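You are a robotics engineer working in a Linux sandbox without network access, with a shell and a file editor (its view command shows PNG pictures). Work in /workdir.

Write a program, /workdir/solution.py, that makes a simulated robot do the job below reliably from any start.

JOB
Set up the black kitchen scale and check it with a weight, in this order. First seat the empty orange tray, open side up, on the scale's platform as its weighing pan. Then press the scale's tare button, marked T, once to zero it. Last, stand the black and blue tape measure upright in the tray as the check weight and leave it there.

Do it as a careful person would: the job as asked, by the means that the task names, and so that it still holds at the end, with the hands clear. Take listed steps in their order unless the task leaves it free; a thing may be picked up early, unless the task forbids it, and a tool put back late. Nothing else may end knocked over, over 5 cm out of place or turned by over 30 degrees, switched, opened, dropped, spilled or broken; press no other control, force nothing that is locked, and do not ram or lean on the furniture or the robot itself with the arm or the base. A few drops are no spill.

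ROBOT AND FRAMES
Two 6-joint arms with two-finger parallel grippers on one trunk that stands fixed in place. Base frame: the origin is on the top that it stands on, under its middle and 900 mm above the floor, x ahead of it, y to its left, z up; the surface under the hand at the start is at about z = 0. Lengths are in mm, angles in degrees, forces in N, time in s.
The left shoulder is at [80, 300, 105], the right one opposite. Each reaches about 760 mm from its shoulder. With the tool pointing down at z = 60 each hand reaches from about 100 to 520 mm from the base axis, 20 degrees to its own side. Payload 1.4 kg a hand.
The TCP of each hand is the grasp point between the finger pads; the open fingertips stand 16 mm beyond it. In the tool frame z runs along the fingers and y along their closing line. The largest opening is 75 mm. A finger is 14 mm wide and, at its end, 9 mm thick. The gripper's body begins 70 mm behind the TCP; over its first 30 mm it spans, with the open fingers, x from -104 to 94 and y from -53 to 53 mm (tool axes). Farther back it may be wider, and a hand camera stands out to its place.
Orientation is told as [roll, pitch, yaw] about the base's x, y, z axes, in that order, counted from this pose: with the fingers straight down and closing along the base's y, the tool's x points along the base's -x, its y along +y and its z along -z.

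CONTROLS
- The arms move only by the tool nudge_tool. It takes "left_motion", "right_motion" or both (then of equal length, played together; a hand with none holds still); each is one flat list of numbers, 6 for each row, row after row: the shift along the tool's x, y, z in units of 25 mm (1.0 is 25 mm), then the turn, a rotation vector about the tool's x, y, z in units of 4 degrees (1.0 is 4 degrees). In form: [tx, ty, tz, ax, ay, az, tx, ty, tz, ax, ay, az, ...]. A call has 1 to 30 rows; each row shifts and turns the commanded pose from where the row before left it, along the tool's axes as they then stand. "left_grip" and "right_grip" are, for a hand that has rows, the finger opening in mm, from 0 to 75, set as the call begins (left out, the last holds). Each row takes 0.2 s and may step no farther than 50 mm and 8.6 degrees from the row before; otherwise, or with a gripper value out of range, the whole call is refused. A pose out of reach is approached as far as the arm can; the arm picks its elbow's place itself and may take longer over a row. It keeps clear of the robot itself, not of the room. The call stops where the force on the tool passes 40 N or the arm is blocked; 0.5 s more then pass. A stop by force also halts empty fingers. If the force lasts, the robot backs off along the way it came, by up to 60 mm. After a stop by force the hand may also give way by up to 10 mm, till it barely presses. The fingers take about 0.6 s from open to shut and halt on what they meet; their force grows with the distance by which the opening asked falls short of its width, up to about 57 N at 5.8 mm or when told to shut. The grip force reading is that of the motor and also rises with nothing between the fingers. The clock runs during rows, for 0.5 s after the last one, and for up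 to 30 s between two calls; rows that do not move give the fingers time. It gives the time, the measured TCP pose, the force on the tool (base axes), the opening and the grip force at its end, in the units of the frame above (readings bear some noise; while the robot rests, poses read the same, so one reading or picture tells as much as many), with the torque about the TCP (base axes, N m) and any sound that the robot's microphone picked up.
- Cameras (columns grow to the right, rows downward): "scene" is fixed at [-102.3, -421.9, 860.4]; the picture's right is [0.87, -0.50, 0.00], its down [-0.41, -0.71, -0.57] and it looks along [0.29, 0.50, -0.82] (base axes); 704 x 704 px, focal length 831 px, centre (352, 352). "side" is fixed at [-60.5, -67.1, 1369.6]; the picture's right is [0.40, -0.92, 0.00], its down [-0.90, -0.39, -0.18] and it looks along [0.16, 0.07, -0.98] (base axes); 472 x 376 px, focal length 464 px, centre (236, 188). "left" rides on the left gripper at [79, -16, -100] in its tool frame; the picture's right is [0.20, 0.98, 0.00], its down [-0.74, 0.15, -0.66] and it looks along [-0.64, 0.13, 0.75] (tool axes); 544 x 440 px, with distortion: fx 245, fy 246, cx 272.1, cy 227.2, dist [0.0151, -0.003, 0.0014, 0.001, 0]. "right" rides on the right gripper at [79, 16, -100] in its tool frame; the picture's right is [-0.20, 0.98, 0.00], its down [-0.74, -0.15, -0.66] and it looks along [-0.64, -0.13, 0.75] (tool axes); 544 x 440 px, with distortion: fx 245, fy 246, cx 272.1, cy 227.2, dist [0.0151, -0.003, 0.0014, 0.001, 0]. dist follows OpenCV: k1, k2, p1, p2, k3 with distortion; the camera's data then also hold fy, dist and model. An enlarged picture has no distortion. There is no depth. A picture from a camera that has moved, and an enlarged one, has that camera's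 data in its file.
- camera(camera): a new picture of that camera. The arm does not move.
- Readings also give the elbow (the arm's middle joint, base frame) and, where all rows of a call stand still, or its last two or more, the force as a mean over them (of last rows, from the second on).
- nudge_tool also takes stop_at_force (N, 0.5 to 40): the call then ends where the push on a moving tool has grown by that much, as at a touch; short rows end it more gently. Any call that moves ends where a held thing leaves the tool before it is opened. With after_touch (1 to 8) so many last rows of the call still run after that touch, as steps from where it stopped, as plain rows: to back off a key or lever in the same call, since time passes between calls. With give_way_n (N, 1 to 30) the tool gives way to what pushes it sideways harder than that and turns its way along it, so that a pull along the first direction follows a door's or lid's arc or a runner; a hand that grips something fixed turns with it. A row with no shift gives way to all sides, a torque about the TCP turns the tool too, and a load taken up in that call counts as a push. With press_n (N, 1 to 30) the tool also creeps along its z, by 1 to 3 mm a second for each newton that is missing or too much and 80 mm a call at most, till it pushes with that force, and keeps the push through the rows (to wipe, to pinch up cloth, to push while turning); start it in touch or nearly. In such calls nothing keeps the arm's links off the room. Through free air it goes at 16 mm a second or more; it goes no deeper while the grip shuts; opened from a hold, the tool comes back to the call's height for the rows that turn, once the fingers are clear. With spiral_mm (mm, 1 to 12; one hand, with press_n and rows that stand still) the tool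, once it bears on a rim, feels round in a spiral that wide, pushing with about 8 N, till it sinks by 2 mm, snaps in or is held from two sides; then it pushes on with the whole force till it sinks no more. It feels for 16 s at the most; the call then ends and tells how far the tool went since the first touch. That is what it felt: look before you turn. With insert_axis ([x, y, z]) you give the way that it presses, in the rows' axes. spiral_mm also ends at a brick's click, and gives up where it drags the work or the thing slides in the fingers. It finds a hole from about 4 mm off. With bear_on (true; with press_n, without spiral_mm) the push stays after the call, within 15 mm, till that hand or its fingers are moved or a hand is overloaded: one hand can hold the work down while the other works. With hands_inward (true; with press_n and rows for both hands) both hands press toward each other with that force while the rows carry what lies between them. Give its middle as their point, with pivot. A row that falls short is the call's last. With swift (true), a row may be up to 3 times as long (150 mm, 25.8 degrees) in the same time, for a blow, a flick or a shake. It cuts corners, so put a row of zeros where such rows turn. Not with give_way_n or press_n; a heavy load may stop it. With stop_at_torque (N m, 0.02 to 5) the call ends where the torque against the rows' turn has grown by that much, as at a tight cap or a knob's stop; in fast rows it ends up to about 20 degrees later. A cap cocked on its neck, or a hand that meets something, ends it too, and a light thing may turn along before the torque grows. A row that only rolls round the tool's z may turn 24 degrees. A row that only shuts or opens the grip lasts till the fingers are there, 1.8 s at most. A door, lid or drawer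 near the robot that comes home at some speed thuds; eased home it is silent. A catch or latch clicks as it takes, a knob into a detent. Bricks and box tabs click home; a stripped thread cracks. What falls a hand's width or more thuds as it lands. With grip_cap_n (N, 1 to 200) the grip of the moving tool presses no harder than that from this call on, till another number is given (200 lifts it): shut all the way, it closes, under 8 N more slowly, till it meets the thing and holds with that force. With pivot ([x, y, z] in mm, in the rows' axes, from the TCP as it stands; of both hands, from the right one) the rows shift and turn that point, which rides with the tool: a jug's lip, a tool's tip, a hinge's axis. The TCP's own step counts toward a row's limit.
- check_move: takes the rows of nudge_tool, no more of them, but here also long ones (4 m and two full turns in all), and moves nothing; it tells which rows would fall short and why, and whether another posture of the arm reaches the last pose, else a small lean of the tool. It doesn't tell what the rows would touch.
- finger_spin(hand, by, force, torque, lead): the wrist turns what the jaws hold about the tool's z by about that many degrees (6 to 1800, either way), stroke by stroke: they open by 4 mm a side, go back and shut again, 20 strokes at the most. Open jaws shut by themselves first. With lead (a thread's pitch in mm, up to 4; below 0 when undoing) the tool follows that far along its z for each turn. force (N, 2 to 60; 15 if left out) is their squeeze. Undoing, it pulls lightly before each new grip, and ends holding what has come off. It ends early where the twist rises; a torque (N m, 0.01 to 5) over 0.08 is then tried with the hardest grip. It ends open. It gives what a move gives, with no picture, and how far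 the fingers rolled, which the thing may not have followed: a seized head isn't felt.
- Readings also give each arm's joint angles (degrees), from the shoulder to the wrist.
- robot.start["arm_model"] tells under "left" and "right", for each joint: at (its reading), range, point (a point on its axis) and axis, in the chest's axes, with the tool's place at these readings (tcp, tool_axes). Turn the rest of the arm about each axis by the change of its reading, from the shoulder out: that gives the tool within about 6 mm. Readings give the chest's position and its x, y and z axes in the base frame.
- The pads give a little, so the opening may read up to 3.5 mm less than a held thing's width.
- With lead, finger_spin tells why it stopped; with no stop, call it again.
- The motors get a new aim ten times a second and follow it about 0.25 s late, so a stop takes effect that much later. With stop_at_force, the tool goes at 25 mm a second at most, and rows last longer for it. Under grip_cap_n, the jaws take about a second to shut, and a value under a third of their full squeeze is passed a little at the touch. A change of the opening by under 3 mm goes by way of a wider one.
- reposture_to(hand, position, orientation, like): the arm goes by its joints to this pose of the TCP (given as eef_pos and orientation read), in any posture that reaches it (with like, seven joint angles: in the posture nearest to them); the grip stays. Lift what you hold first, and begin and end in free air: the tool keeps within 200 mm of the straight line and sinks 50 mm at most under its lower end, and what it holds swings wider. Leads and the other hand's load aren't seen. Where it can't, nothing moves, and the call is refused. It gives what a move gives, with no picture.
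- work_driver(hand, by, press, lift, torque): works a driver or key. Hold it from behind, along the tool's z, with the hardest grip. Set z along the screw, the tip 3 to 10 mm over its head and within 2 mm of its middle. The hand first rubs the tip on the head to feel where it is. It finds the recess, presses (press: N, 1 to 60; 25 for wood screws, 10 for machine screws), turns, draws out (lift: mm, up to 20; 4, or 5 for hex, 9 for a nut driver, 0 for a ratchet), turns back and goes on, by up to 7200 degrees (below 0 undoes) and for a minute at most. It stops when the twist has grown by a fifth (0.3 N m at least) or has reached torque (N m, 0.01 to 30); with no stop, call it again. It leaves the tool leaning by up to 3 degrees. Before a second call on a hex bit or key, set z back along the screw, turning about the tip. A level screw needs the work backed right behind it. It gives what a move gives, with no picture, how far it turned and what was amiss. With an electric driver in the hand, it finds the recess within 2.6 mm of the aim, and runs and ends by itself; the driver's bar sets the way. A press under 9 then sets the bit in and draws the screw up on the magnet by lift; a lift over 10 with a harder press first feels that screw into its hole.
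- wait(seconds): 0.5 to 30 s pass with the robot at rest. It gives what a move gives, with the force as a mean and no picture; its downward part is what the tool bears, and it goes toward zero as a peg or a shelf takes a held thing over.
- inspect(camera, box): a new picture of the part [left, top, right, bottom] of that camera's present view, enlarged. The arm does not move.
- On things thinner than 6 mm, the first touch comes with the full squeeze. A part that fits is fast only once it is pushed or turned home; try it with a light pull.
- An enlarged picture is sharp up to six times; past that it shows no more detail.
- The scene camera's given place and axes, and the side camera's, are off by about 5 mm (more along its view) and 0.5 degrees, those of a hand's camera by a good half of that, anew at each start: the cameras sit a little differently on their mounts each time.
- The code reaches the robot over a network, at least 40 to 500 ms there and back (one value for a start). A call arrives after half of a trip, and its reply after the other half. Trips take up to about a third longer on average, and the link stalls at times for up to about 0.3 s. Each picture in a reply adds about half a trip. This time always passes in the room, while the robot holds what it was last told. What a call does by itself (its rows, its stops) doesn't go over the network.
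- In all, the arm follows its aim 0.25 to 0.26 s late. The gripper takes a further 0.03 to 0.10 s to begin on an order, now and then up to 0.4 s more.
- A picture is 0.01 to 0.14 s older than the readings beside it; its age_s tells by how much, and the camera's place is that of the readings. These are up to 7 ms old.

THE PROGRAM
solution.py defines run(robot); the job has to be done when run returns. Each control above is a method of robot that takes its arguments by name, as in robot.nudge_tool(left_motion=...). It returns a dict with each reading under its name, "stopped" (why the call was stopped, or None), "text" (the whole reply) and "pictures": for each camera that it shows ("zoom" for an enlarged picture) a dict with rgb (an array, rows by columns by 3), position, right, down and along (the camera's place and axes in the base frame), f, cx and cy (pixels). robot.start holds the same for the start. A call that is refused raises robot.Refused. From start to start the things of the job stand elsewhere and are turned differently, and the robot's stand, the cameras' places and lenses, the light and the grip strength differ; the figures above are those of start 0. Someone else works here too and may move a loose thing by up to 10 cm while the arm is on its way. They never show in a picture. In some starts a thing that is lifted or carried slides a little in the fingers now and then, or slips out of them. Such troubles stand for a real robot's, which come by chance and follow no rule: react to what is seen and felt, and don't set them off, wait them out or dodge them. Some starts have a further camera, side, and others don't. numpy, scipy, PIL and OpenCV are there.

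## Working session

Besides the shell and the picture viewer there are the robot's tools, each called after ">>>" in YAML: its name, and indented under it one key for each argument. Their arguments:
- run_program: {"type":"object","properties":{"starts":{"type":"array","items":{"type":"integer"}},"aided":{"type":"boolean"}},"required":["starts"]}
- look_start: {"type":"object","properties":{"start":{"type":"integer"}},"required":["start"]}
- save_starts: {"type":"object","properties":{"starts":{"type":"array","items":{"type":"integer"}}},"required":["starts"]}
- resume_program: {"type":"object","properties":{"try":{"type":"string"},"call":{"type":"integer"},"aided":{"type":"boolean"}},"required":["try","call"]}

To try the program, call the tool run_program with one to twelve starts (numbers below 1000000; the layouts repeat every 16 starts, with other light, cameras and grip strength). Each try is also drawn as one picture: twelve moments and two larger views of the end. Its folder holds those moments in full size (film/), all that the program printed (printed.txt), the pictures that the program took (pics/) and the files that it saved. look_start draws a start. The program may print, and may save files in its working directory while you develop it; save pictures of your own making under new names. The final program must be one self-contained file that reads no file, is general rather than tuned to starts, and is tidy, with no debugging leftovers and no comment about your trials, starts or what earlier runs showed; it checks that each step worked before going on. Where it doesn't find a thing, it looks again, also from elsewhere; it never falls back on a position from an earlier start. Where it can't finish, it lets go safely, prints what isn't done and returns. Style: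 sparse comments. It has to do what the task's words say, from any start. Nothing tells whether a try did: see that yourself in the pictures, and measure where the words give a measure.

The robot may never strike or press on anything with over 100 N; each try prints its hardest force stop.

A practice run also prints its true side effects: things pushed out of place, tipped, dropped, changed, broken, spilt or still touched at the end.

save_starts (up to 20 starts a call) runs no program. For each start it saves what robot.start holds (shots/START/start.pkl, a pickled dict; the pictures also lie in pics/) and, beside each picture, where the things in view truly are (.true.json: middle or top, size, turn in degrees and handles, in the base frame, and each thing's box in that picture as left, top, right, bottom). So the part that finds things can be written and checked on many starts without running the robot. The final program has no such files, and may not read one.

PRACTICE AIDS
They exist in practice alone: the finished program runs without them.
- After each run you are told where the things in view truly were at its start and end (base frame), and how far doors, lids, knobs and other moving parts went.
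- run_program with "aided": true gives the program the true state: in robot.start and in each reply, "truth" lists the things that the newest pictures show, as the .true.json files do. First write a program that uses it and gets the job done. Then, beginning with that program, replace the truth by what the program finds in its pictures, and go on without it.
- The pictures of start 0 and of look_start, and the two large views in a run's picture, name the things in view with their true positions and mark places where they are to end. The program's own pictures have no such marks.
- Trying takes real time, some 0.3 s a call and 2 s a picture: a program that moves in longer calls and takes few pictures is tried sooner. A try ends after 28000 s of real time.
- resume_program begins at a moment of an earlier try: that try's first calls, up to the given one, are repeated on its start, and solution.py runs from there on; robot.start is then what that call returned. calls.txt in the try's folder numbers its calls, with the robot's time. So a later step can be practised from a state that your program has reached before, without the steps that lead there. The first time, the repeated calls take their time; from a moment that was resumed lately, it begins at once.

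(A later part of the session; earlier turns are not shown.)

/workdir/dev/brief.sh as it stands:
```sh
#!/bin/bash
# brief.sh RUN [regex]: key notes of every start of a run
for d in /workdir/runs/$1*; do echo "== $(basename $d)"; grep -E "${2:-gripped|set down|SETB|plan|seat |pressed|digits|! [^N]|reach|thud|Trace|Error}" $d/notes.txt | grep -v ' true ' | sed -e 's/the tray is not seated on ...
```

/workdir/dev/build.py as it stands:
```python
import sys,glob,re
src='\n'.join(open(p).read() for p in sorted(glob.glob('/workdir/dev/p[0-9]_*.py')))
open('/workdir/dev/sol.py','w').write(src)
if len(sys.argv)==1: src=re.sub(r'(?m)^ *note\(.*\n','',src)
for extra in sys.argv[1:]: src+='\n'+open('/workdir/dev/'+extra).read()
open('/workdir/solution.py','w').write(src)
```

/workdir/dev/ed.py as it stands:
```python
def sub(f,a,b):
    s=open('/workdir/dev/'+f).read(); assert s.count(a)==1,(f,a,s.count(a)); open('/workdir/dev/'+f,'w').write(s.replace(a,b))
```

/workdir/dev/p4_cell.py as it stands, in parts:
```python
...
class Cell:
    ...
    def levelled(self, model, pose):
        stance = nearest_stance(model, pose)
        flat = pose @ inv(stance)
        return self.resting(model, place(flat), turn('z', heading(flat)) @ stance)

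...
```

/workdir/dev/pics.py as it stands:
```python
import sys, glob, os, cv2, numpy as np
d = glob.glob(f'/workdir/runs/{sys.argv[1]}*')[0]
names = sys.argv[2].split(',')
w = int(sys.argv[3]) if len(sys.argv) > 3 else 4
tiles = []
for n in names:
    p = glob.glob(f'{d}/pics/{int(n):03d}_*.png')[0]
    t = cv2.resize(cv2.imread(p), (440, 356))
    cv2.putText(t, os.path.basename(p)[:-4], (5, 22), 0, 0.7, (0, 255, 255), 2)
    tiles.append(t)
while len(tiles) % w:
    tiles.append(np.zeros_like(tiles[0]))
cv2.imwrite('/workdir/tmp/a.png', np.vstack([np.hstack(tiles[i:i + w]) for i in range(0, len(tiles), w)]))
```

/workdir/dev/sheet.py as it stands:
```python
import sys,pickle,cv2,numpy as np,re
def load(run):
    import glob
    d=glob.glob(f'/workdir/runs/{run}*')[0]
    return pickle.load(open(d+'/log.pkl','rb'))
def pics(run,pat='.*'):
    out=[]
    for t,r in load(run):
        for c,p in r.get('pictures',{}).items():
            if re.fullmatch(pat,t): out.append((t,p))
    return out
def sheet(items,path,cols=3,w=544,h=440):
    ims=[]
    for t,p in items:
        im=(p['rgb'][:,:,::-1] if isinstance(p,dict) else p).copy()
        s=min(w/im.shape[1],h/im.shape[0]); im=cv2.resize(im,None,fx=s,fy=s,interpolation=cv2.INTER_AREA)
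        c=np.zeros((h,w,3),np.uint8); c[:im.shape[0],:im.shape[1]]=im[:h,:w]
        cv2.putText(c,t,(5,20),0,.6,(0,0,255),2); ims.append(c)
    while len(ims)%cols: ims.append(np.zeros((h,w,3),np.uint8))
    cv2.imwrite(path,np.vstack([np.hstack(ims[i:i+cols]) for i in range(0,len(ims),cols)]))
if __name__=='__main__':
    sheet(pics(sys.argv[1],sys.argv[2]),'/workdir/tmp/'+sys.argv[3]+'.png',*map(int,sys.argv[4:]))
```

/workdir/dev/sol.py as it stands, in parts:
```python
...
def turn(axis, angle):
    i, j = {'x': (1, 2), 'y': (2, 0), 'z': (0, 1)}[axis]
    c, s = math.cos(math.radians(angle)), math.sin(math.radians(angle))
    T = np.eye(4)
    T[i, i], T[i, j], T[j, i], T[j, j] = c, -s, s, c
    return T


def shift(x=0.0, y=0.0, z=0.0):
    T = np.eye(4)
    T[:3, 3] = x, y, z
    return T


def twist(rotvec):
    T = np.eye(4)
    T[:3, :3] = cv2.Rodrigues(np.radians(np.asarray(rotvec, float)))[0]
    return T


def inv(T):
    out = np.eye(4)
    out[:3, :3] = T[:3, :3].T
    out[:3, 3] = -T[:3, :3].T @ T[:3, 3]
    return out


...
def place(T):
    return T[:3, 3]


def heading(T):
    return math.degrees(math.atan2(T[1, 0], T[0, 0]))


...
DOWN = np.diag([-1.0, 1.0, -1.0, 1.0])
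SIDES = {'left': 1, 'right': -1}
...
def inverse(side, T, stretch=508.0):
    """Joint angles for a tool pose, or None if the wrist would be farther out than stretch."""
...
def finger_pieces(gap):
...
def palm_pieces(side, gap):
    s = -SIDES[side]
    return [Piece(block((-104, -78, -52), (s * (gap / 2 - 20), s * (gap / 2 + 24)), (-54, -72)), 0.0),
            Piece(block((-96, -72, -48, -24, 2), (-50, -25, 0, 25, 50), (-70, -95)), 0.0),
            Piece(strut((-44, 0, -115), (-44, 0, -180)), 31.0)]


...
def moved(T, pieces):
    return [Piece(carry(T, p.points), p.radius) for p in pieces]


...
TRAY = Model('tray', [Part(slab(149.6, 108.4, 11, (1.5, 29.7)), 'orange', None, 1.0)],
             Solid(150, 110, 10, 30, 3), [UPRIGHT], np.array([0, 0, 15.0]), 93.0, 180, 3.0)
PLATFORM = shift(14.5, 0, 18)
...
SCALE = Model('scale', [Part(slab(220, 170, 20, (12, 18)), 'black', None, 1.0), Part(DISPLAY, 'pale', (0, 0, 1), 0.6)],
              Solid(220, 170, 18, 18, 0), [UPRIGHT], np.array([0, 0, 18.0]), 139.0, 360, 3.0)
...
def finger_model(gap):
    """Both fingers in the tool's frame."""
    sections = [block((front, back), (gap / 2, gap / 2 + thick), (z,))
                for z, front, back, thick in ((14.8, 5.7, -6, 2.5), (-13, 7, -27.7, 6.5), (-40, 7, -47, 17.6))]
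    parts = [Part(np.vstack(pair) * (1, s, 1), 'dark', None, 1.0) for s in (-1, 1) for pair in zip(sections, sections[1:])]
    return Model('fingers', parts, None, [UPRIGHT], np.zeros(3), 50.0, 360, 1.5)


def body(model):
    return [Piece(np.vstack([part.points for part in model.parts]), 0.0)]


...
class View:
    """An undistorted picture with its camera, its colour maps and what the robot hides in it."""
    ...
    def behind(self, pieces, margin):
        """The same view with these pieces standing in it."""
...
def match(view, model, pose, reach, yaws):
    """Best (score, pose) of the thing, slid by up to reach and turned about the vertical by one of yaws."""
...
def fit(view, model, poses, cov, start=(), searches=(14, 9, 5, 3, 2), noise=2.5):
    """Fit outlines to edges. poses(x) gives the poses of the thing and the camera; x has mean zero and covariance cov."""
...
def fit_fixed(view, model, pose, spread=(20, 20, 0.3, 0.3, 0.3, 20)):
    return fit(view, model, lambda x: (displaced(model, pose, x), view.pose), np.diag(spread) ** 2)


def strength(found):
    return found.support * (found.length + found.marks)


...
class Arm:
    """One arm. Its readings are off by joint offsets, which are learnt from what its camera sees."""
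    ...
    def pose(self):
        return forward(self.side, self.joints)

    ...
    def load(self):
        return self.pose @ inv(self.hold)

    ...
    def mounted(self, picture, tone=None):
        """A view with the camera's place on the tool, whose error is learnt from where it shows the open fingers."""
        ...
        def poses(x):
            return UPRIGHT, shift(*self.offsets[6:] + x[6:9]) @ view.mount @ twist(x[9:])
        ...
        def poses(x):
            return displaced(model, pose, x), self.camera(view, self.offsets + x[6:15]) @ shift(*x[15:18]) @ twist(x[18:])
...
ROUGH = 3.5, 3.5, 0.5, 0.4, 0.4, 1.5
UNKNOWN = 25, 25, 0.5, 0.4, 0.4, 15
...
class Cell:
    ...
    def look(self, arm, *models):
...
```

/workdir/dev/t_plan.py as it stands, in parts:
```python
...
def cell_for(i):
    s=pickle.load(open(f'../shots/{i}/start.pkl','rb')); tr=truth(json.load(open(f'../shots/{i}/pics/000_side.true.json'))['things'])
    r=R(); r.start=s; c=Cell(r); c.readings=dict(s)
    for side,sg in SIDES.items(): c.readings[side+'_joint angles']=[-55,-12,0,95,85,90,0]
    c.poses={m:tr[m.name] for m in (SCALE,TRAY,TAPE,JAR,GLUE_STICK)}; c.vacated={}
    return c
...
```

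```bash
cd /workdir/dev; ./brief.sh 052_ 'DROP|gripped|set down|SETB|plan .*tape|stance'; for s in 545 555; do echo "== $s"; awk '/DROP/{f=1} f' ../runs/052_start$s/notes.txt | grep -E 'search.*tape|true|stance|! ' | sed -e 's/tape measure/tape/; s/  */ /g; s/ed tray [^]]*\] [-0-9]* //; s/ale pan [^]]*\] [-0-9]* //' | cut -c1-130 | uniq -f1 | head -60; done
```

```text
== 052_start420
[23] gripped 2.00 [ 0.9 -51.3 30.9]
[33] set down [1.4 1.6 3.3] [-0.8, 0.8, 4.2]
[49] plan left tape 24.50 23.00 hold [-8. 0. 44.] yaw 0 tilt 20 gap 60.0 seat [0. 0. 3.] 105 0
[58] gripped 31.70 [-8.4 0.6 47.6]
[67] set down [ 1. -0. 9.8] [1.5, -1.8, 1.6]
== 052_start544
[25] gripped 1.80 [ 0.2 53.3 32.1]
[35] set down [2.7 0.9 2.4] [4.7, -2.7, 5.0]
[50] plan left tape 34.60 25.00 hold [ 0. 0. 42.] yaw 180 tilt 25 gap 68.0 seat [0. 0. 3.] 75 0
[57] gripped 31.80 [-0.8 -0.2 41.6]
[58] DROP [ 61.6 -122. 55.9] 0.66
[61] SETBACK the tape slipped out of the fingers
[65] plan left tape 34.60 25.00 hold [ 0. 0. 42.] yaw 180 tilt 25 gap 68.0 seat [0. 0. 3.] 75 0
[72] gripped 31.40 [ 1. -0. 41.2]
[81] set down [ 3.9 -1.2 8.8] [-0.7, 0.3, 1.8]
[87] stance left tape 297.87 sup 0.85 len 188/162 at [507.6 70.9 20.9] yaw 165.5 lean 0.1
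[87] stance left tape 208.72 sup 0.75 len 176/100 at [507.5 73. 21. ] yaw -18.5 lean 0.1
[87] stance left tape 174.92 sup 0.64 len 173/101 at [477.9 79. 61. ] yaw -29.2 lean 102.9
[87] stance left tape 136.13 sup 0.57 len 84/155 at [540.9 63.7 53.2] yaw -9.2 lean 84.8
[87] stance left tape 98.71 sup 0.50 len 117/81 at [535. 54.3 50.9] yaw -3.9 lean 93.5
[87] stance left tape 194.58 sup 0.73 len 165/101 at [476.1 81.3 58. ] yaw 163.4 lean 97.9
[87] stance left tape 189.04 sup 0.67 len 183/101 at [480. 75.4 63.2] yaw -25.0 lean 111.2
[87] stance left tape 114.80 sup 0.54 len 125/86 at [525.5 68. 80.4] yaw 167.4 lean 142.9
[87] stance left tape 97.82 sup 0.50 len 125/72 at [530.6 59.5 68.4] yaw -17.1 lean 124.1
[87] stance left tape 199.37 sup 0.72 len 174/104 at [478.1 77.2 60.7] yaw 165.1 lean 106.5
[87] stance left tape 112.87 sup 0.52 len 117/101 at [485. 76.7 75.3] yaw -16.1 lean 131.3
[87] stance left tape 146.47 sup 0.61 len 150/88 at [520.4 70.8 84. ] yaw 164.6 lean 147.2
[87] stance left tape 128.82 sup 0.57 len 134/92 at [523.7 67.5 81.7] yaw -17.8 lean 146.0
[87] stance left tape 136.95 sup 0.60 len 122/105 at [484.7 75.4 73.7] yaw 168.4 lean 132.4
== 052_start545
[26] gripped 1.70 [ 0.1 -53.9 31. ]
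[37] set down [1.5 0.1 1.7] [-1.6, 1.0, 0.1]
[52] plan right tape 33.60 25.00 hold [ 0. 0. 42.] yaw 180 tilt 35 gap 68.0 seat [0. 0. 3.] -75 0
[63] gripped 31.70 [-0.4 -0.4 43.2]
[71] DROP [149.6 -45.4 45.2] 59.98
[74] SETBACK the tape slipped out of the fingers
[78] plan left tape 16.34 23.00 hold [-0. -3.5 33.1] yaw 90 tilt 30 gap 75.0 seat [0. 0. 3.] 0 0
[94] SETBACK the fingers did not get round the tape
[98] plan left tape -16.86 12.86 hold [-0. -4.5 32.4] yaw 90 tilt 40 gap 75.0 seat [0. 0. 3.] 0 0
[107] SETBACK the fingers did not get round the tape
[111] plan left tape -25.55 13.01 hold [-0. -7.4 33.6] yaw -90 tilt -20 gap 75.0 seat [244. 60.6 -0. ] -31 0
[115] plan left tape -13.54 3.97 hold [ 0. 0. 52.] yaw 180 tilt 35 gap 54.0 seat [0. 0. 3.] -150 0
[121] plan right tape -12.17 3.54 hold [ 0. 0. 52.] yaw 0 tilt 35 gap 54.0 seat [0. 0. 3.] 135 0
[131] plan left tape -6.38 6.15 hold [ 0. 0. 52.] yaw 180 tilt 35 gap 54.0 seat [0. 0. 3.] -150 0
[137] plan left tape -17.89 2.95 hold [ 0. 0. 52.] yaw 180 tilt 35 gap 54.0 seat [0. 0. 3.] -150 0
[144] gripped 31.30 [-0.5 -1.4 52.5]
[153] set down [ 5.6 -2.3 5.7] [2.2, -2.0, 4.3]
[159] stance left tape 200.74 sup 0.72 len 142/136 at [508.2 11.8 21.1] yaw 121.9 lean 0.2
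[159] stance left tape 201.23 sup 0.76 len 122/145 at [510.7 11.7 21.1] yaw -53.5 lean 0.1
[159] stance left tape 310.51 sup 0.90 len 219/127 at [499.4 39. 59.4] yaw -48.7 lean 104.5
[159] stance left tape 112.71 sup 0.52 len 70/146 at [525.8 -14.6 63.1] yaw 125.8 lean 99.8
[159] stance left tape 143.15 sup 0.62 len 98/133 at [526. -13.7 63.1] yaw -44.7 lean 102.3
[159] stance left tape 385.16 sup 0.99 len 242/149 at [497. 39. 59.5] yaw 116.6 lean 103.5
[159] stance left tape 314.58 sup 0.90 len 223/127 at [499.4 39.2 59.5] yaw -47.6 lean 105.8
[159] stance left tape 190.19 sup 0.68 len 132/148 at [523.8 -7.3 77.6] yaw 120.7 lean 134.7
[159] stance left tape 168.06 sup 0.67 len 127/124 at [520.4 -7.7 79.2] yaw -54.1 lean 134.5
[159] stance left tape 397.84 sup 0.99 len 254/148 at [496.9 39.3 59.7] yaw 117.1 lean 104.4
[159] stance left tape 171.06 sup 0.67 len 134/120 at [503.3 33.5 72.1] yaw -55.0 lean 131.1
[159] stance left tape 196.99 sup 0.68 len 139/150 at [523.6 1.1 80.4] yaw 119.4 lean 154.8
[159] stance left tape 201.28 sup 0.73 len 150/127 at [521.3 2. 81.9] yaw -56.9 lean 158.8
[159] stance left tape 201.00 sup 0.70 len 139/149 at [501.4 30.9 77.1] yaw 119.6 lean 139.5
[161] plan left tape -9.02 6.39 hold [-7.8 0. 24.2] yaw 180 tilt 45 gap 68.0 seat [268.3 74.6 53.2] 30 119
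[170] gripped 31.50 [-8.5 0.7 23.1]
[178] set down [-0.6 -0.2 7. ] [2.5, -2.2, 13.6]
[183] plan left tape -9.46 14.93 hold [-9.5 0. 37.5] yaw 180 tilt -60 gap 68.0 seat [-17.4 0. 20.4] 0 33
[191] gripped 31.70 [-11.5 -0.6 37.5]
[206] set down [ 0.3 -0.7 0.2] [5.2, 0.1, 1.0]
[213] stance left tape 375.24 sup 1.00 len 169/207 at [501.8 37.6 21.1] yaw -88.5 lean 0.1
[213] stance left tape 276.71 sup 0.91 len 175/131 at [503.1 38.4 21. ] yaw 85.8 lean 0.1
[213] stance left tape 188.79 sup 0.68 len 123/154 at [499.4 5.4 62.5] yaw 86.8 lean 97.9
[213] stance left tape 159.22 sup 0.65 len 111/135 at [502.6 71.1 60.6] yaw -77.6 lean 101.3
[213] stance left tape 209.91 sup 0.75 len 127/152 at [501. 69.6 59.5] yaw 79.0 lean 95.4
[213] stance left tape 194.18 sup 0.74 len 130/131 at [497.8 5.3 63. ] yaw -79.2 lean 98.6
[213] stance left tape 184.91 sup 0.68 len 119/154 at [500.5 5.6 62.8] yaw 84.7 lean 99.8
[213] stance left tape 161.04 sup 0.65 len 116/133 at [499.8 69.3 68.1] yaw -85.0 lean 109.4
[213] stance left tape 190.99 sup 0.69 len 127/150 at [495.9 68.9 71.1] yaw 83.6 lean 110.8
[213] stance left tape 197.93 sup 0.75 len 134/131 at [498.8 5.3 63.3] yaw -82.9 lean 100.3
[213] stance left tape 189.34 sup 0.68 len 122/158 at [509.8 30.6 80.9] yaw 92.7 lean 160.9
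[213] stance left tape 184.13 sup 0.69 len 136/133 at [510.4 49. 79.2] yaw -88.6 lean 157.0
[213] stance left tape 142.13 sup 0.59 len 118/125 at [512.2 50.5 77.7] yaw 86.8 lean 156.0
[213] stance left tape 164.11 sup 0.65 len 120/133 at [506.8 29.1 82.7] yaw -86.7 lean 161.9
== 052_start548
[22] gripped 1.90 [ 0.2 -52.3 29.6]
[32] set down [0.8 0. 3.2] [1.5, -0.5, 1.6]
[45] plan left tape 24.50 23.00 hold [-8. 0. 44.] yaw 0 tilt 20 gap 60.0 seat [0. 0. 3.] 105 0
[52] gripped 31.80 [-6.6 -0.8 45.9]
[53] DROP [ 28.1 -138.1 57.6] 0.15
[56] SETBACK the tape slipped out of the fingers
[64] plan left tape 32.50 23.00 hold [ 0. 0. 42.] yaw 0 tilt 20 gap 68.0 seat [0. 0. 3.] 105 0
[74] gripped 31.80 [ 0.1 -0. 44.2]
[84] set down [ 0.7 -0.4 2.7] [1.8, -1.3, 1.8]
[90] stance left tape 326.65 sup 0.95 len 173/170 at [453. 72.6 21. ] yaw 15.1 lean 0.1
[90] stance left tape 206.21 sup 0.75 len 162/113 at [451.5 74.8 21.1] yaw -160.1 lean 0.0
[90] stance left tape 160.29 sup 0.63 len 150/103 at [484.7 78.6 59.2] yaw -148.1 lean 108.4
[90] stance left tape 164.42 sup 0.64 len 137/122 at [420.9 61.8 58.1] yaw -0.6 lean 98.7
[90] stance left tape 192.60 sup 0.74 len 164/96 at [421. 67.5 63.7] yaw -160.0 lean 98.1
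[90] stance left tape 194.74 sup 0.72 len 149/122 at [483.4 79.9 56.9] yaw 20.3 lean 97.9
[90] stance left tape 152.98 sup 0.62 len 145/102 at [483.4 77.2 61.8] yaw -151.1 lean 112.4
[90] stance left tape 125.17 sup 0.55 len 107/122 at [427. 62.5 70.3] yaw 13.5 lean 120.7
[90] stance left tape 198.00 sup 0.74 len 170/97 at [420.5 68.2 66.2] yaw -159.2 lean 102.0
[90] stance left tape 191.66 sup 0.69 len 156/121 at [481.8 81.7 65.7] yaw 17.0 lean 110.9
[90] stance left tape 139.62 sup 0.61 len 113/117 at [462.6 70. 80.8] yaw -161.3 lean 161.3
[90] stance left tape 158.79 sup 0.62 len 132/125 at [449.7 63. 78.4] yaw 16.9 lean 164.8
[90] stance left tape 134.79 sup 0.60 len 110/115 at [449.9 64.5 79.9] yaw -161.9 lean 169.1
[90] stance left tape 145.57 sup 0.60 len 120/123 at [461.2 71.5 82.7] yaw 16.1 lean 165.3
== 052_start551
[17] gripped 1.70 [ -0.8 -54.2 29. ]
[28] set down [-0.4 1.5 0.7] [3.3, -1.8, 4.1]
[42] plan right tape 35.60 25.00 hold [ 0. 0. 42.] yaw 0 tilt 15 gap 68.0 seat [0. 0. 3.] 105 0
[51] gripped 31.40 [-0.9 -0.4 40.8]
[52] DROP [ -6.5 -543.1 57.8] 0.21
[55] SETBACK the tape slipped out of the fingers
[60] plan right tape 35.60 25.00 hold [ 0. 0. 42.] yaw 0 tilt 15 gap 68.0 seat [0. 0. 3.] 105 0
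[66] gripped 31.40 [ 0.6 0.7 42.8]
[78] set down [ 0.7 -0.1 3. ] [-0.2, -0.1, 1.3]
[84] stance right tape 301.15 sup 0.90 len 211/123 at [ 500.9 -427.3 21. ] yaw 13.8 lean 0.2
[84] stance right tape 226.26 sup 0.75 len 177/124 at [ 499. -428.2 21. ] yaw -161.7 lean 0.2
[84] stance right tape 123.32 sup 0.56 len 111/110 at [ 527.9 -416.7 64.1] yaw -162.0 lean 98.7
[84] stance right tape 147.48 sup 0.59 len 123/125 at [ 467.7 -437.4 57.5] yaw -4.4 lean 94.8
[84] stance right tape 149.02 sup 0.64 len 134/98 at [ 465.5 -429.9 64.5] yaw -128.7 lean 95.2
[84] stance right tape 202.85 sup 0.72 len 155/125 at [ 530.4 -420.4 57.4] yaw 20.7 lean 97.3
[84] stance right tape 118.84 sup 0.54 len 116/104 at [ 530. -423.6 65.2] yaw -153.7 lean 116.4
[84] stance right tape 113.19 sup 0.52 len 93/125 at [ 476.5 -440.6 69.2] yaw 9.8 lean 125.3
[84] stance right tape 155.33 sup 0.65 len 142/97 at [ 466.7 -431.4 65.4] yaw -154.7 lean 100.5
[84] stance right tape 167.27 sup 0.64 len 135/126 at [ 528.3 -419.1 68.1] yaw 15.7 lean 115.0
[84] stance right tape 164.41 sup 0.65 len 130/121 at [ 506.2 -428.3 84.8] yaw -161.3 lean 167.0
[84] stance right tape 155.30 sup 0.61 len 127/128 at [ 501.6 -434.5 81.8] yaw 15.9 lean 173.4
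[84] stance right tape 170.45 sup 0.66 len 132/125 at [ 504.3 -433.4 82.1] yaw -163.0 lean 172.1
[84] stance right tape 166.04 sup 0.64 len 136/125 at [ 508.2 -426.9 85.2] yaw 14.6 lean 164.9
== 052_start555
[20] gripped 1.80 [ -0.9 -52.9 31.5]
[31] set down [2.6 0.2 1.6] [-3.3, 1.7, 2.2]
[46] plan left tape 3.16 14.26 hold [ 0. 14. 32.7] yaw -90 tilt 35 gap 75.0 seat [0. 0. 3.] 180 0
[50] plan left tape -24.21 3.49 hold [ 0. 7.4 33.6] yaw 90 tilt -20 gap 75.0 seat [0. 0. 3.] 90 0
[61] gripped 71.30 [ 0.2 5.7 35. ]
[69] DROP [147.7 58.9 46. ] 59.79
[72] SETBACK the tape slipped out of the fingers
[77] SETBACK the tape is not where it was
[79] plan left tape 35.10 25.00 hold [ 0. 0. 42.] yaw 0 tilt 20 gap 68.0 seat [0. 0. 3.] 75 0
[86] gripped 31.50 [ 1.3 1.8 44. ]
[98] set down [ 2.4 -0.1 3.8] [5.2, -2.3, 3.4]
[104] stance left tape 244.92 sup 0.84 len 184/106 at [514.4 118.7 21. ] yaw -15.7 lean 0.1
[104] stance left tape 180.73 sup 0.67 len 160/110 at [514.6 115.7 20.9] yaw 167.9 lean 0.0
[104] stance left tape 105.81 sup 0.49 len 136/80 at [543.5 114.4 45.3] yaw -55.4 lean 78.7
[104] stance left tape 180.21 sup 0.65 len 182/94 at [481.5 128.1 59.1] yaw -37.9 lean 97.0
[104] stance left tape 161.22 sup 0.67 len 152/90 at [481.4 128.1 57.7] yaw 163.7 lean 96.2
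[104] stance left tape 139.45 sup 0.59 len 140/95 at [544.2 104.1 53.2] yaw -2.6 lean 101.8
[104] stance left tape 131.11 sup 0.58 len 132/94 at [530. 115.4 80.5] yaw 168.9 lean 143.5
[104] stance left tape 170.03 sup 0.63 len 174/96 at [483.4 124.7 61.6] yaw -23.9 lean 105.0
[104] stance left tape 171.58 sup 0.68 len 160/92 at [481.9 126.5 58.4] yaw 161.9 lean 100.0
[104] stance left tape 140.31 sup 0.59 len 127/109 at [542.4 108.5 63.2] yaw -11.2 lean 113.7
[104] stance left tape 130.57 sup 0.58 len 125/100 at [518.7 118.5 86.1] yaw 165.8 lean 162.4
[104] stance left tape 142.75 sup 0.58 len 144/101 at [500.4 114. 74.5] yaw -12.4 lean 147.6
[104] stance left tape 132.06 sup 0.59 len 130/94 at [500.9 115.3 76.1] yaw 170.4 lean 152.3
[104] stance left tape 126.88 sup 0.56 len 120/107 at [522.7 115.3 83.8] yaw -15.6 lean 161.3
== 545
[78] true 0 measure [60, 77, 34] 121 103
[78] search right tape 1.24 sup 0.87 len 104/0 at [70.2 84.1 -0. ] yaw 122.3 lean 0.0
[78] search right tape 12.58 sup 0.50 len 129/16 at [ 49.1 118.1 16.9] yaw 122.0 lean 90.0
[78] search right tape 1.28 sup 0.38 len 94/16 at [60.6 68.4 17. ] yaw -13.7 lean 90.0
[78] search right tape 1.82 sup 0.82 len 121/52 at [66.3 86.3 -2.8] yaw 121.8 lean 8.1
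[84] true 0 measure [60, 77, 34] 121 103
[94] ! None ["left hand out of reach, approached as far as the arm can: row 5 (row 5: the arm would meet the robot's body; short b
[98] true 0 measure [60, 77, 34] 121 103
[107] ! None ["left hand out of reach, approached as far as the arm can: row 6 (row 6: the arm would meet the robot's body; short 
[111] true 0 measure [60, 77, 34] 121 103
[149] true 0 measure [496, 17, 132] 120 95
[157] true 0 measure [509, 10, 56] 117 103
[159] stance left tape 200.74 sup 0.72 len 142/136 at [508.2 11.8 21.1] yaw 121.9 lean 0.2
[159] stance left tape 201.23 sup 0.76 len 122/145 at [510.7 11.7 21.1] yaw -53.5 lean 0.1
[159] stance left tape 310.51 sup 0.90 len 219/127 at [499.4 39. 59.4] yaw -48.7 lean 104.5
[159] stance left tape 112.71 sup 0.52 len 70/146 at [525.8 -14.6 63.1] yaw 125.8 lean 99.8
[159] stance left tape 143.15 sup 0.62 len 98/133 at [526. -13.7 63.1] yaw -44.7 lean 102.3
[159] stance left tape 385.16 sup 0.99 len 242/149 at [497. 39. 59.5] yaw 116.6 lean 103.5
[159] stance left tape 314.58 sup 0.90 len 223/127 at [499.4 39.2 59.5] yaw -47.6 lean 105.8
[159] stance left tape 190.19 sup 0.68 len 132/148 at [523.8 -7.3 77.6] yaw 120.7 lean 134.7
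[159] stance left tape 168.06 sup 0.67 len 127/124 at [520.4 -7.7 79.2] yaw -54.1 lean 134.5
[159] stance left tape 397.84 sup 0.99 len 254/148 at [496.9 39.3 59.7] yaw 117.1 lean 104.4
[159] stance left tape 171.06 sup 0.67 len 134/120 at [503.3 33.5 72.1] yaw -55.0 lean 131.1
[159] stance left tape 196.99 sup 0.68 len 139/150 at [523.6 1.1 80.4] yaw 119.4 lean 154.8
[159] stance left tape 201.28 sup 0.73 len 150/127 at [521.3 2. 81.9] yaw -56.9 lean 158.8
[159] stance left tape 201.00 sup 0.70 len 139/149 at [501.4 30.9 77.1] yaw 119.6 lean 139.5
[161] true 0 measure [509, 10, 56] 117 103
[183] true 0 measure [250, 70, 34] 27 103
[201] true 0 measure [490, 14, 134] -91 35
[211] true 0 measure [500, 35, 55] -88 1
[213] stance left tape 375.24 sup 1.00 len 169/207 at [501.8 37.6 21.1] yaw -88.5 lean 0.1
[213] stance left tape 276.71 sup 0.91 len 175/131 at [503.1 38.4 21. ] yaw 85.8 lean 0.1
[213] stance left tape 188.79 sup 0.68 len 123/154 at [499.4 5.4 62.5] yaw 86.8 lean 97.9
[213] stance left tape 159.22 sup 0.65 len 111/135 at [502.6 71.1 60.6] yaw -77.6 lean 101.3
[213] stance left tape 209.91 sup 0.75 len 127/152 at [501. 69.6 59.5] yaw 79.0 lean 95.4
[213] stance left tape 194.18 sup 0.74 len 130/131 at [497.8 5.3 63. ] yaw -79.2 lean 98.6
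[213] stance left tape 184.91 sup 0.68 len 119/154 at [500.5 5.6 62.8] yaw 84.7 lean 99.8
[213] stance left tape 161.04 sup 0.65 len 116/133 at [499.8 69.3 68.1] yaw -85.0 lean 109.4
[213] stance left tape 190.99 sup 0.69 len 127/150 at [495.9 68.9 71.1] yaw 83.6 lean 110.8
[213] stance left tape 197.93 sup 0.75 len 134/131 at [498.8 5.3 63.3] yaw -82.9 lean 100.3
[213] stance left tape 189.34 sup 0.68 len 122/158 at [509.8 30.6 80.9] yaw 92.7 lean 160.9
[213] stance left tape 184.13 sup 0.69 len 136/133 at [510.4 49. 79.2] yaw -88.6 lean 157.0
[213] stance left tape 142.13 sup 0.59 len 118/125 at [512.2 50.5 77.7] yaw 86.8 lean 156.0
[213] stance left tape 164.11 sup 0.65 len 120/133 at [506.8 29.1 82.7] yaw -86.7 lean 161.9
[216] true 0 measure [500, 35, 55] -88 1
== 555
[74] ! None ["left hand out of reach, approached as far as the arm can: row 7 (row 7: the arm would meet the robot's body; short b
[75] ! None ["left hand out of reach, approached as far as the arm can: row 1 (row 1: the arm would meet the robot's body; short b
[77] true 0 measure [145, 35, 33] -74 1
[77] search left tape 1.61 sup 1.00 len 138/0 at [143. 37.4 0. ] yaw -75.5 lean 0.0
[77] search left tape 0.14 sup 0.48 len 102/0 at [165.6 43.3 17. ] yaw 115.8 lean 90.0
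[77] search left tape 0.16 sup 0.48 len 102/0 at [165.4 43.6 17. ] yaw -64.7 lean 90.0
[77] search left tape 1.14 sup 0.97 len 137/0 at [144.3 35.3 1.3] yaw -74.2 lean 2.6
[77] search left tape 1.64 sup 0.39 len 69/0 at [164.1 43.2 26.5] yaw -66.5 lean 88.6
[77] search left tape 1.27 sup 0.36 len 65/0 at [166.2 40. 25. ] yaw 114.2 lean 88.7
[77] search left tape 0.32 sup 0.99 len 152/0 at [135.3 67.9 39.9] yaw -74.5 lean 101.0
[77] search left tape 0.26 sup 0.91 len 139/0 at [137. 66.3 39.9] yaw 102.7 lean 101.0
[77] search left tape 0.36 sup 1.00 len 146/0 at [135.2 68.4 39.4] yaw -75.2 lean 96.5
[77] search left tape 0.71 sup 0.92 len 133/0 at [135. 70. 42.6] yaw 102.8 lean 97.3
[78] true 0 measure [145, 35, 33] -74 1
[92] true 0 measure [503, 94, 129] -18 2
[94] true 0 measure [509, 116, 115] -16 3
[102] true 0 measure [511, 119, 55] -16 1
[104] stance left tape 244.92 sup 0.84 len 184/106 at [514.4 118.7 21. ] yaw -15.7 lean 0.1
[104] stance left tape 180.73 sup 0.67 len 160/110 at [514.6 115.7 20.9] yaw 167.9 lean 0.0
[104] stance left tape 105.81 sup 0.49 len 136/80 at [543.5 114.4 45.3] yaw -55.4 lean 78.7
[104] stance left tape 180.21 sup 0.65 len 182/94 at [481.5 128.1 59.1] yaw -37.9 lean 97.0
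[104] stance left tape 161.22 sup 0.67 len 152/90 at [481.4 128.1 57.7] yaw 163.7 lean 96.2
[104] stance left tape 139.45 sup 0.59 len 140/95 at [544.2 104.1 53.2] yaw -2.6 lean 101.8
[104] stance left tape 131.11 sup 0.58 len 132/94 at [530. 115.4 80.5] yaw 168.9 lean 143.5
[104] stance left tape 170.03 sup 0.63 len 174/96 at [483.4 124.7 61.6] yaw -23.9 lean 105.0
[104] stance left tape 171.58 sup 0.68 len 160/92 at [481.9 126.5 58.4] yaw 161.9 lean 100.0
[104] stance left tape 140.31 sup 0.59 len 127/109 at [542.4 108.5 63.2] yaw -11.2 lean 113.7
[104] stance left tape 130.57 sup 0.58 len 125/100 at [518.7 118.5 86.1] yaw 165.8 lean 162.4
[104] stance left tape 142.75 sup 0.58 len 144/101 at [500.4 114. 74.5] yaw -12.4 lean 147.6
[104] stance left tape 132.06 sup 0.59 len 130/94 at [500.9 115.3 76.1] yaw 170.4 lean 152.3
[104] stance left tape 126.88 sup 0.56 len 120/107 at [522.7 115.3 83.8] yaw -15.6 lean 161.3
[107] true 0 measure [511, 119, 55] -16 1
```

```bash
cd /workdir/dev; python3 pics.py 051_start420 36,48,51,53,61,62,66,69; sed -n 30,62p ../runs/051_start420/calls.txt | tr '\n' ';'
```

```text
30 78.6 s nudge_tool;31 80.0 s nudge_tool;32 81.3 s nudge_tool;33 83.3 s nudge_tool;34 84.9 s nudge_tool;35 88.9 s nudge_tool;36 90.7 s nudge_tool;37 90.8 s camera;38 97.0 s nudge_tool;39 97.0 s camera;40 99.6 s nudge_tool;41 99.6 s camera;42 101.9 s nudge_tool;43 102.6 s nudge_tool;44 106.5 s nudge_tool;45 108.1 s nudge_tool;46 110.7 s nudge_tool;47 110.8 s camera;48 112.2 s inspect;49 116.6 s nudge_tool;50 118.4 s nudge_tool;51 118.5 s camera;52 120.9 s nudge_tool;53 121.7 s nudge_tool;54 121.7 s camera;55 123.4 s nudge_tool;56 124.1 s nudge_tool;57 126.4 s nudge_tool;58 128.0 s nudge_tool;59 129.4 s nudge_tool;60 129.4 s camera;61 133.0 s nudge_tool;62 133.1 s camera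;
```

View /workdir/tmp/a.png

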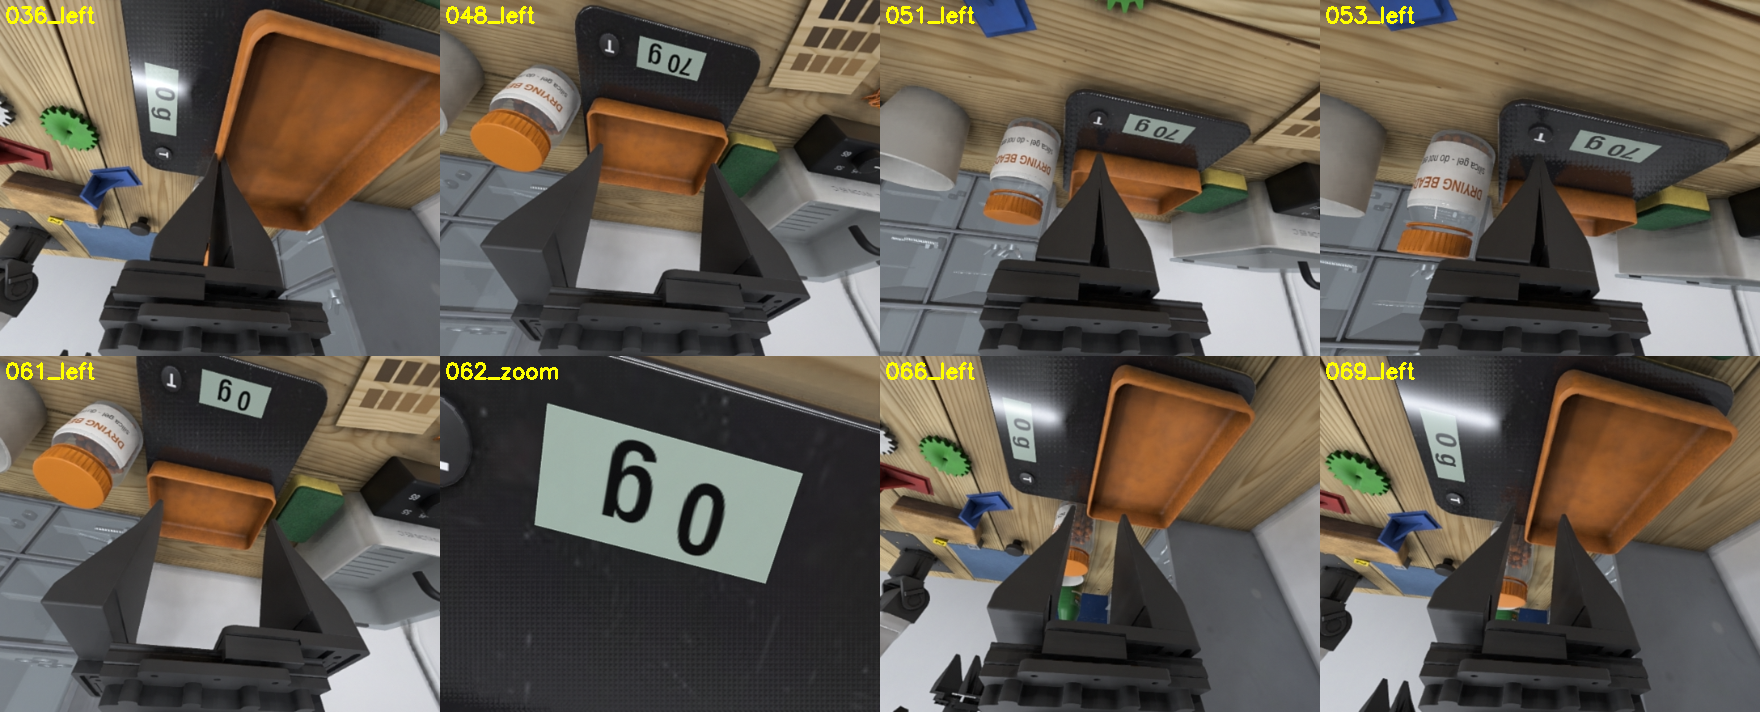

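```bash
cd /workdir/dev; cat > t_shift.py <<'EOF'
import sol,sys,glob
from vis import *
sol.note=lambda *a:None
d=glob.glob(f'/workdir/runs/{sys.argv[1]}*')[0]
S0=shift(float(sys.argv[2])-14.5,float(sys.argv[3]))
for n in sys.argv[4].split(','):
    p=glob.glob(f'{d}/pics/{int(n):03d}_*.png')[0]; j=json.load(open(p[:-4]+'.json'))
    j=j.get('camera',j) if isinstance(j.get('camera'),dict) else j
    pic={k:(np.array(v) if isinstance(v,list) else v) for k,v in j.items()}; pic['rgb']=cv2.imread(p)[:,:,::-1]
    v=View(pic); side='left' if 'left' in p else 'right'
    mount=np.eye(4); s=SIDES[side]
    mount[:3]=np.array([[0.2*s,0.98,0],[-0.74,0.15*s,-0.66],[-0.64,0.13*s,0.75],[79,-16*s,-100]]).T
    tool=v.pose@np.linalg.inv(mount); best=None
    for gap in (0,32,75):
        f=fit(v,finger_model(gap),lambda x:(tool@shift(*x[:3]),v.pose),np.eye(3)*4,searches=(5,3,2))
        if best is None or strength(f)>best[0]: best=strength(f),gap
    v=v.behind(moved(tool,finger_pieces(best[1])+palm_pieces(side,best[1])[:2]),4)
    T0=S0@PLATFORM@turn('z',-90)
    cov=np.diag([8,8,8,3,3,3])**2
    cam=lambda x:v.pose@shift(*x[:3])@twist(x[3:6])
    vs=v.behind(moved(T0,body(TRAY)),14)
    f=max((fit(vs,SCALE,lambda x:(S0,cam(x)),cov,(0,0,0,a,b,0)) for a in (-3,0,3) for b in (-3,0,3)),key=strength)
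    v.pose=f.camera
    g=fit_fixed(v,TRAY,match(v,TRAY,T0,40,(-4,0,4))[1])
    print(n,'gap',best[1],f'scale sup {f.support:.2f} tray sup {g.support:.2f} len {g.length:.0f}',place(g.pose)-place(T0),f'{heading(g.pose):.1f}')
EOF
python3 t_shift.py 051_start420 448 70 48,51,53,61,66,69,90
```

```text
48 gap 75 scale sup 0.99 tray sup 0.91 len 339 [2. 3. 0.] -89.5
51 gap 0 scale sup 0.94 tray sup 0.97 len 269 [ 1.2  4.2 -0. ] -89.9
53 gap 0 scale sup 0.94 tray sup 1.00 len 187 [29.2 -0.5 -0. ] -91.5
61 gap 75 scale sup 0.98 tray sup 0.95 len 373 [32. -1.  0.] -89.3
66 gap 32 scale sup 0.61 tray sup 0.94 len 478 [30.8 -1.4  0.1] -90.1
69 gap 32 scale sup 0.75 tray sup 0.94 len 468 [31.6 -1.6  0.1] -90.1
90 gap 75 scale sup 0.99 tray sup 0.91 len 350 [ 1.7 -0.7  0.1] -90.0
```

```bash
cd /workdir/dev; cat > t_shift2.py <<'EOF'
import sol,sys,glob
from t_plan import *
d=glob.glob('/workdir/runs/051_start420')[0]
def pic(n):
    p=glob.glob(f'{d}/pics/{n:03d}_left.png')[0]; j=json.load(open(p[:-4]+'.json'))
    q={k:(np.array(v) if isinstance(v,list) else v) for k,v in j.items()}; q['rgb']=cv2.imread(p)[:,:,::-1]; return q
c=cell_for(4); arm=c.arms[0]; mount=arm.mounted(c.readings['pictures']['left']).mount
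c.poses[TRAY]=c.poses[SCALE]@PLATFORM@turn('z',90); c.spreads={m:ROUGH for m in c.poses}; c.spreads[TRAY]=UNKNOWN
def note(*a): print('  ',*[x.name if isinstance(x,Model) else (f'sup {x.support:.2f} len {x.length:.0f}/{x.marks:.0f} {place(x.pose)} {heading(x.pose):.1f} sur {x.surprise:.1f}' if isinstance(x,Fit) else x) for x in a if isinstance(x,(Model,Fit,str))])
measure=Arm.measure
def spy(s,view,model,*a):
    f=measure(s,view,model,*a)
    if model is TRAY: note('fit',model,f)
    return f
Arm.measure=spy
for n,gap in ((48,75),(51,0),(53,0),(61,75)):
    p=pic(n); tool=View(p).pose@inv(mount); q=inverse('left',tool,530)
    r=c.readings; r['left_joint angles']=[-q[0],q[1],0,q[2],q[3],q[4]+90,q[5]]; r['left_finger_gap']=gap; r['left_eef_pos']=place(tool)
    r['left_orientation']=Rotation.from_matrix((tool@DOWN)[:3,:3]).as_euler('xyz',degrees=True)
    c.call=lambda *a,**k:{'pictures':{'left':p}}
    print(n); c.look(arm,SCALE,TRAY); print(' ->',place(inv(c.poses[SCALE]@PLATFORM)@c.poses[TRAY]),arm.offsets)
EOF
python3 t_shift2.py
```

```text
48
   fit tray sup 0.96 len 355/0 [450.5  73.3  18. ] 90.1 sur 0.4
   fit tray sup 0.96 len 355/0 [450.5  73.3  18. ] 90.1 sur 0.4
 -> [2.5 3.1 0. ] [-0.3 -0.4 -0.1  0.1  0.1  1.  -4.5  0.4  2.6]
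51
   fit tray sup 0.97 len 250/0 [450.7  73.6  18. ] 90.0 sur 0.2
   fit tray sup 0.97 len 250/0 [450.7  73.6  18. ] 90.0 sur 0.2
 -> [2.2 3.6 0. ] [-0.7 -0.5  0.2  0.2  0.5  1.5 -4.5  0.4  2.6]
53
   fit tray sup 0.59 len 117/0 [455.9  69.6  18.1] 88.4 sur 21.9
   fit tray sup 0.59 len 117/0 [455.9  69.6  18.1] 88.4 sur 21.9
 -> [ 6.9 -0.2  0.1] [-0.8 -0.6  1.1  0.5  0.9  2.6 -4.5  0.4  2.6]
61
   fit tray sup 0.99 len 382/0 [464.   69.3  18. ] 89.2 sur 26.7
   fit tray sup 0.99 len 382/0 [464.   69.3  18. ] 89.2 sur 26.7
   fit tray sup 0.97 len 376/0 [478.4  69.8  18. ] 90.9 sur 0.5
 -> [30.6 -0.6 -0. ] [-0.7 -0.8  0.4 -0.1  1.   2.5 -4.5  0.4  2.5]
```

```bash
cd /workdir/dev; grep -n "def track" -A16 p4_cell.py; cat > t_sur.py <<'EOF'
import glob,re,collections,numpy as np
S=collections.defaultdict(list)
for f in sorted(glob.glob('/workdir/runs/0[345]*/notes.txt')):
    for l in open(f):
        m=re.match(r'\[(\d+)\] track (\w+) (.+?) ([\d.]+) sup ([\d.]+) len (\d+)',l)
        if m: S[m[3]].append((float(m[4]),float(m[5]),f.split('/')[3],m[1]))
for k,v in S.items():
    a=np.array([x[0] for x in v]); print(k,len(a),np.percentile(a,[50,90,97,99]).round(1),'>8:',(a>8).sum(),'>12:',(a>12).sum())
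    if k in('tray','scale','tape measure'): print('   ',[x for x in v if 8<x[0]][:14])
EOF
python3 t_sur.py
```

```text
124:    def track(self, arm, view, model):
125-        """Measure a thing in a hand's picture near where it was last seen; one that has fallen may rest askew."""
126-        close, known, spread = self.among_others(view, model), self.poses[model], ASKEW
127-        if model not in self.askew:
128-            known, spread = self.levelled(model, known), self.spreads[model]
129-        start = match(close, model, known, 60, range(-12, 13, 4) if model.symmetry > 1 else [0])[1]
130-        found = max((arm.measure(close, model, known, spread, s) for s in (known, start)), key=strength)
131-        if found.surprise > 25 and model not in self.askew:
132-            found = arm.measure(close, model, self.levelled(model, found.pose), UNKNOWN, found.pose)
133-        note('hand', arm.side, model, found.surprise, found, close)
134-        if convincing(model, found, apart(found.pose, known)[0] < 25) and found.surprise < 25:
135-            self.accept(arm, view, model, found)
136-            return True
137-        return False
138-
139-    def search(self, arm, view, model, spots, reach):
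140-        """Look for a thing in a hand's picture in any stance, also resting askew on something."""
```

```bash
cd /workdir/dev; sed -i 's/\] track (/] hand (/' t_sur.py; python3 t_sur.py
```

```text
scale 458 [0.6 2.6 4.7 8.9] >8: 6 >12: 3
    [(10.22, 0.96, '043_start475', '13'), (8.88, 0.97, '045_start487', '138'), (17.24, 0.82, '046_start506', '215'), (8.98, 0.96, '046_start507', '20'), (12.52, 0.97, '048_start539', '16'), (13.27, 0.97, '052_start555', '13')]
jar 469 [1.9 3.6 4.9 7.5] >8: 4 >12: 0
tray 549 [ 0.7  2.8  7.2 12.7] >8: 14 >12: 7
    [(8.35, 0.99, '032_start325', '79'), (13.12, 0.96, '037_start426', '105'), (11.13, 0.34, '043_start464', '24'), (23.4, 0.97, '043_start475', '282'), (13.8, 1.0, '044_start487', '87'), (12.18, 0.96, '045_start483', '82'), (10.62, 0.97, '045_start484', '85'), (17.31, 0.87, '045_start486', '78'), (15.48, 1.0, '045_start487', '87'), (9.0, 0.95, '046_start484', '85'), (10.27, 0.74, '046_start506', '267'), (17.7, 0.9, '046_start506', '269'), (10.06, 0.99, '048_start535', '84'), (9.55, 0.97, '048_start539', '70')]
glue stick 286 [ 0.5  4.5  8.1 10.6] >8: 9 >12: 1
tape measure 580 [0.7 4.  6.9 9.1] >8: 10 >12: 2
    [(8.37, 1.0, '037_start426', '72'), (9.46, 0.65, '043_start468', '69'), (17.13, 0.93, '043_start475', '194'), (9.98, 0.88, '044_start480', '146'), (8.22, 0.59, '045_start484', '87'), (9.64, 0.88, '045_start492', '118'), (8.96, 0.56, '047_start515', '69'), (8.03, 0.36, '048_start535', '69'), (10.77, 0.58, '052_start545', '78'), (19.24, 0.94, '052_start555', '77')]
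```

```bash
cd /workdir/dev; python3 - <<'EOF'
from ed import sub
sub('p4_cell.py', '''        if found.surprise > 25 and model not in self.askew:
            found = arm.measure(close, model, self.levelled(model, found.pose), UNKNOWN, found.pose)
''', '''        if found.surprise > 10 and model not in self.askew:
            found = max((arm.measure(close, model, self.levelled(model, s), UNKNOWN, s) for s in (found.pose, start)), key=strength)
''')
EOF
python3 build.py; sed -i "s/print(n); c.look(arm,SCALE,TRAY); print/print(n); keep=dict(c.poses)\n    try: c.look(arm,SCALE,TRAY)\n    except Setback as e: print(e); c.poses=keep\n    print/" t_shift2.py; python3 t_shift2.py
```

```text
48
   fit tray sup 0.96 len 355/0 [450.5  73.3  18. ] 90.1 sur 0.4
   fit tray sup 0.96 len 355/0 [450.5  73.3  18. ] 90.1 sur 0.4
 -> [2.5 3.1 0. ] [-0.3 -0.4 -0.1  0.1  0.1  1.  -4.5  0.4  2.6]
51
   fit tray sup 0.97 len 250/0 [450.7  73.6  18. ] 90.0 sur 0.2
   fit tray sup 0.97 len 250/0 [450.7  73.6  18. ] 90.0 sur 0.2
 -> [2.2 3.6 0. ] [-0.7 -0.5  0.2  0.2  0.5  1.5 -4.5  0.4  2.6]
53
   fit tray sup 0.59 len 117/0 [455.9  69.6  18.1] 88.4 sur 21.9
   fit tray sup 0.59 len 117/0 [455.9  69.6  18.1] 88.4 sur 21.9
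   fit tray sup 1.00 len 164/0 [480.2  71.1  18. ] 87.6 sur 1.2
   fit tray sup 1.00 len 168/0 [481.5  71.8  18. ] 87.6 sur 0.4
   fit tray sup 1.00 len 179/0 [503.5  92.3  18. ] -1.9 sur 0.5
   fit tray sup 1.00 len 179/0 [505.3  92.9  16.7] -3.8 sur 0.3
the tray is not where it was
 -> [2.2 3.6 0. ] [-0.7 -0.5  0.3  0.1  0.6  1.7 -4.5  0.4  2.6]
61
   fit tray sup 1.00 len 382/0 [460.8  72.3  17.9] 89.4 sur 41.1
   fit tray sup 1.00 len 382/0 [460.8  72.3  17.9] 89.4 sur 41.1
   fit tray sup 0.97 len 376/0 [479.   68.9  18. ] 90.2 sur 0.7
   fit tray sup 0.97 len 376/0 [479.4  68.8  18. ] 90.2 sur 0.1
 -> [31.1 -0.7 -0. ] [-0.6 -0.6  0.1  0.   0.8  1.7 -4.5  0.4  2.6]
```

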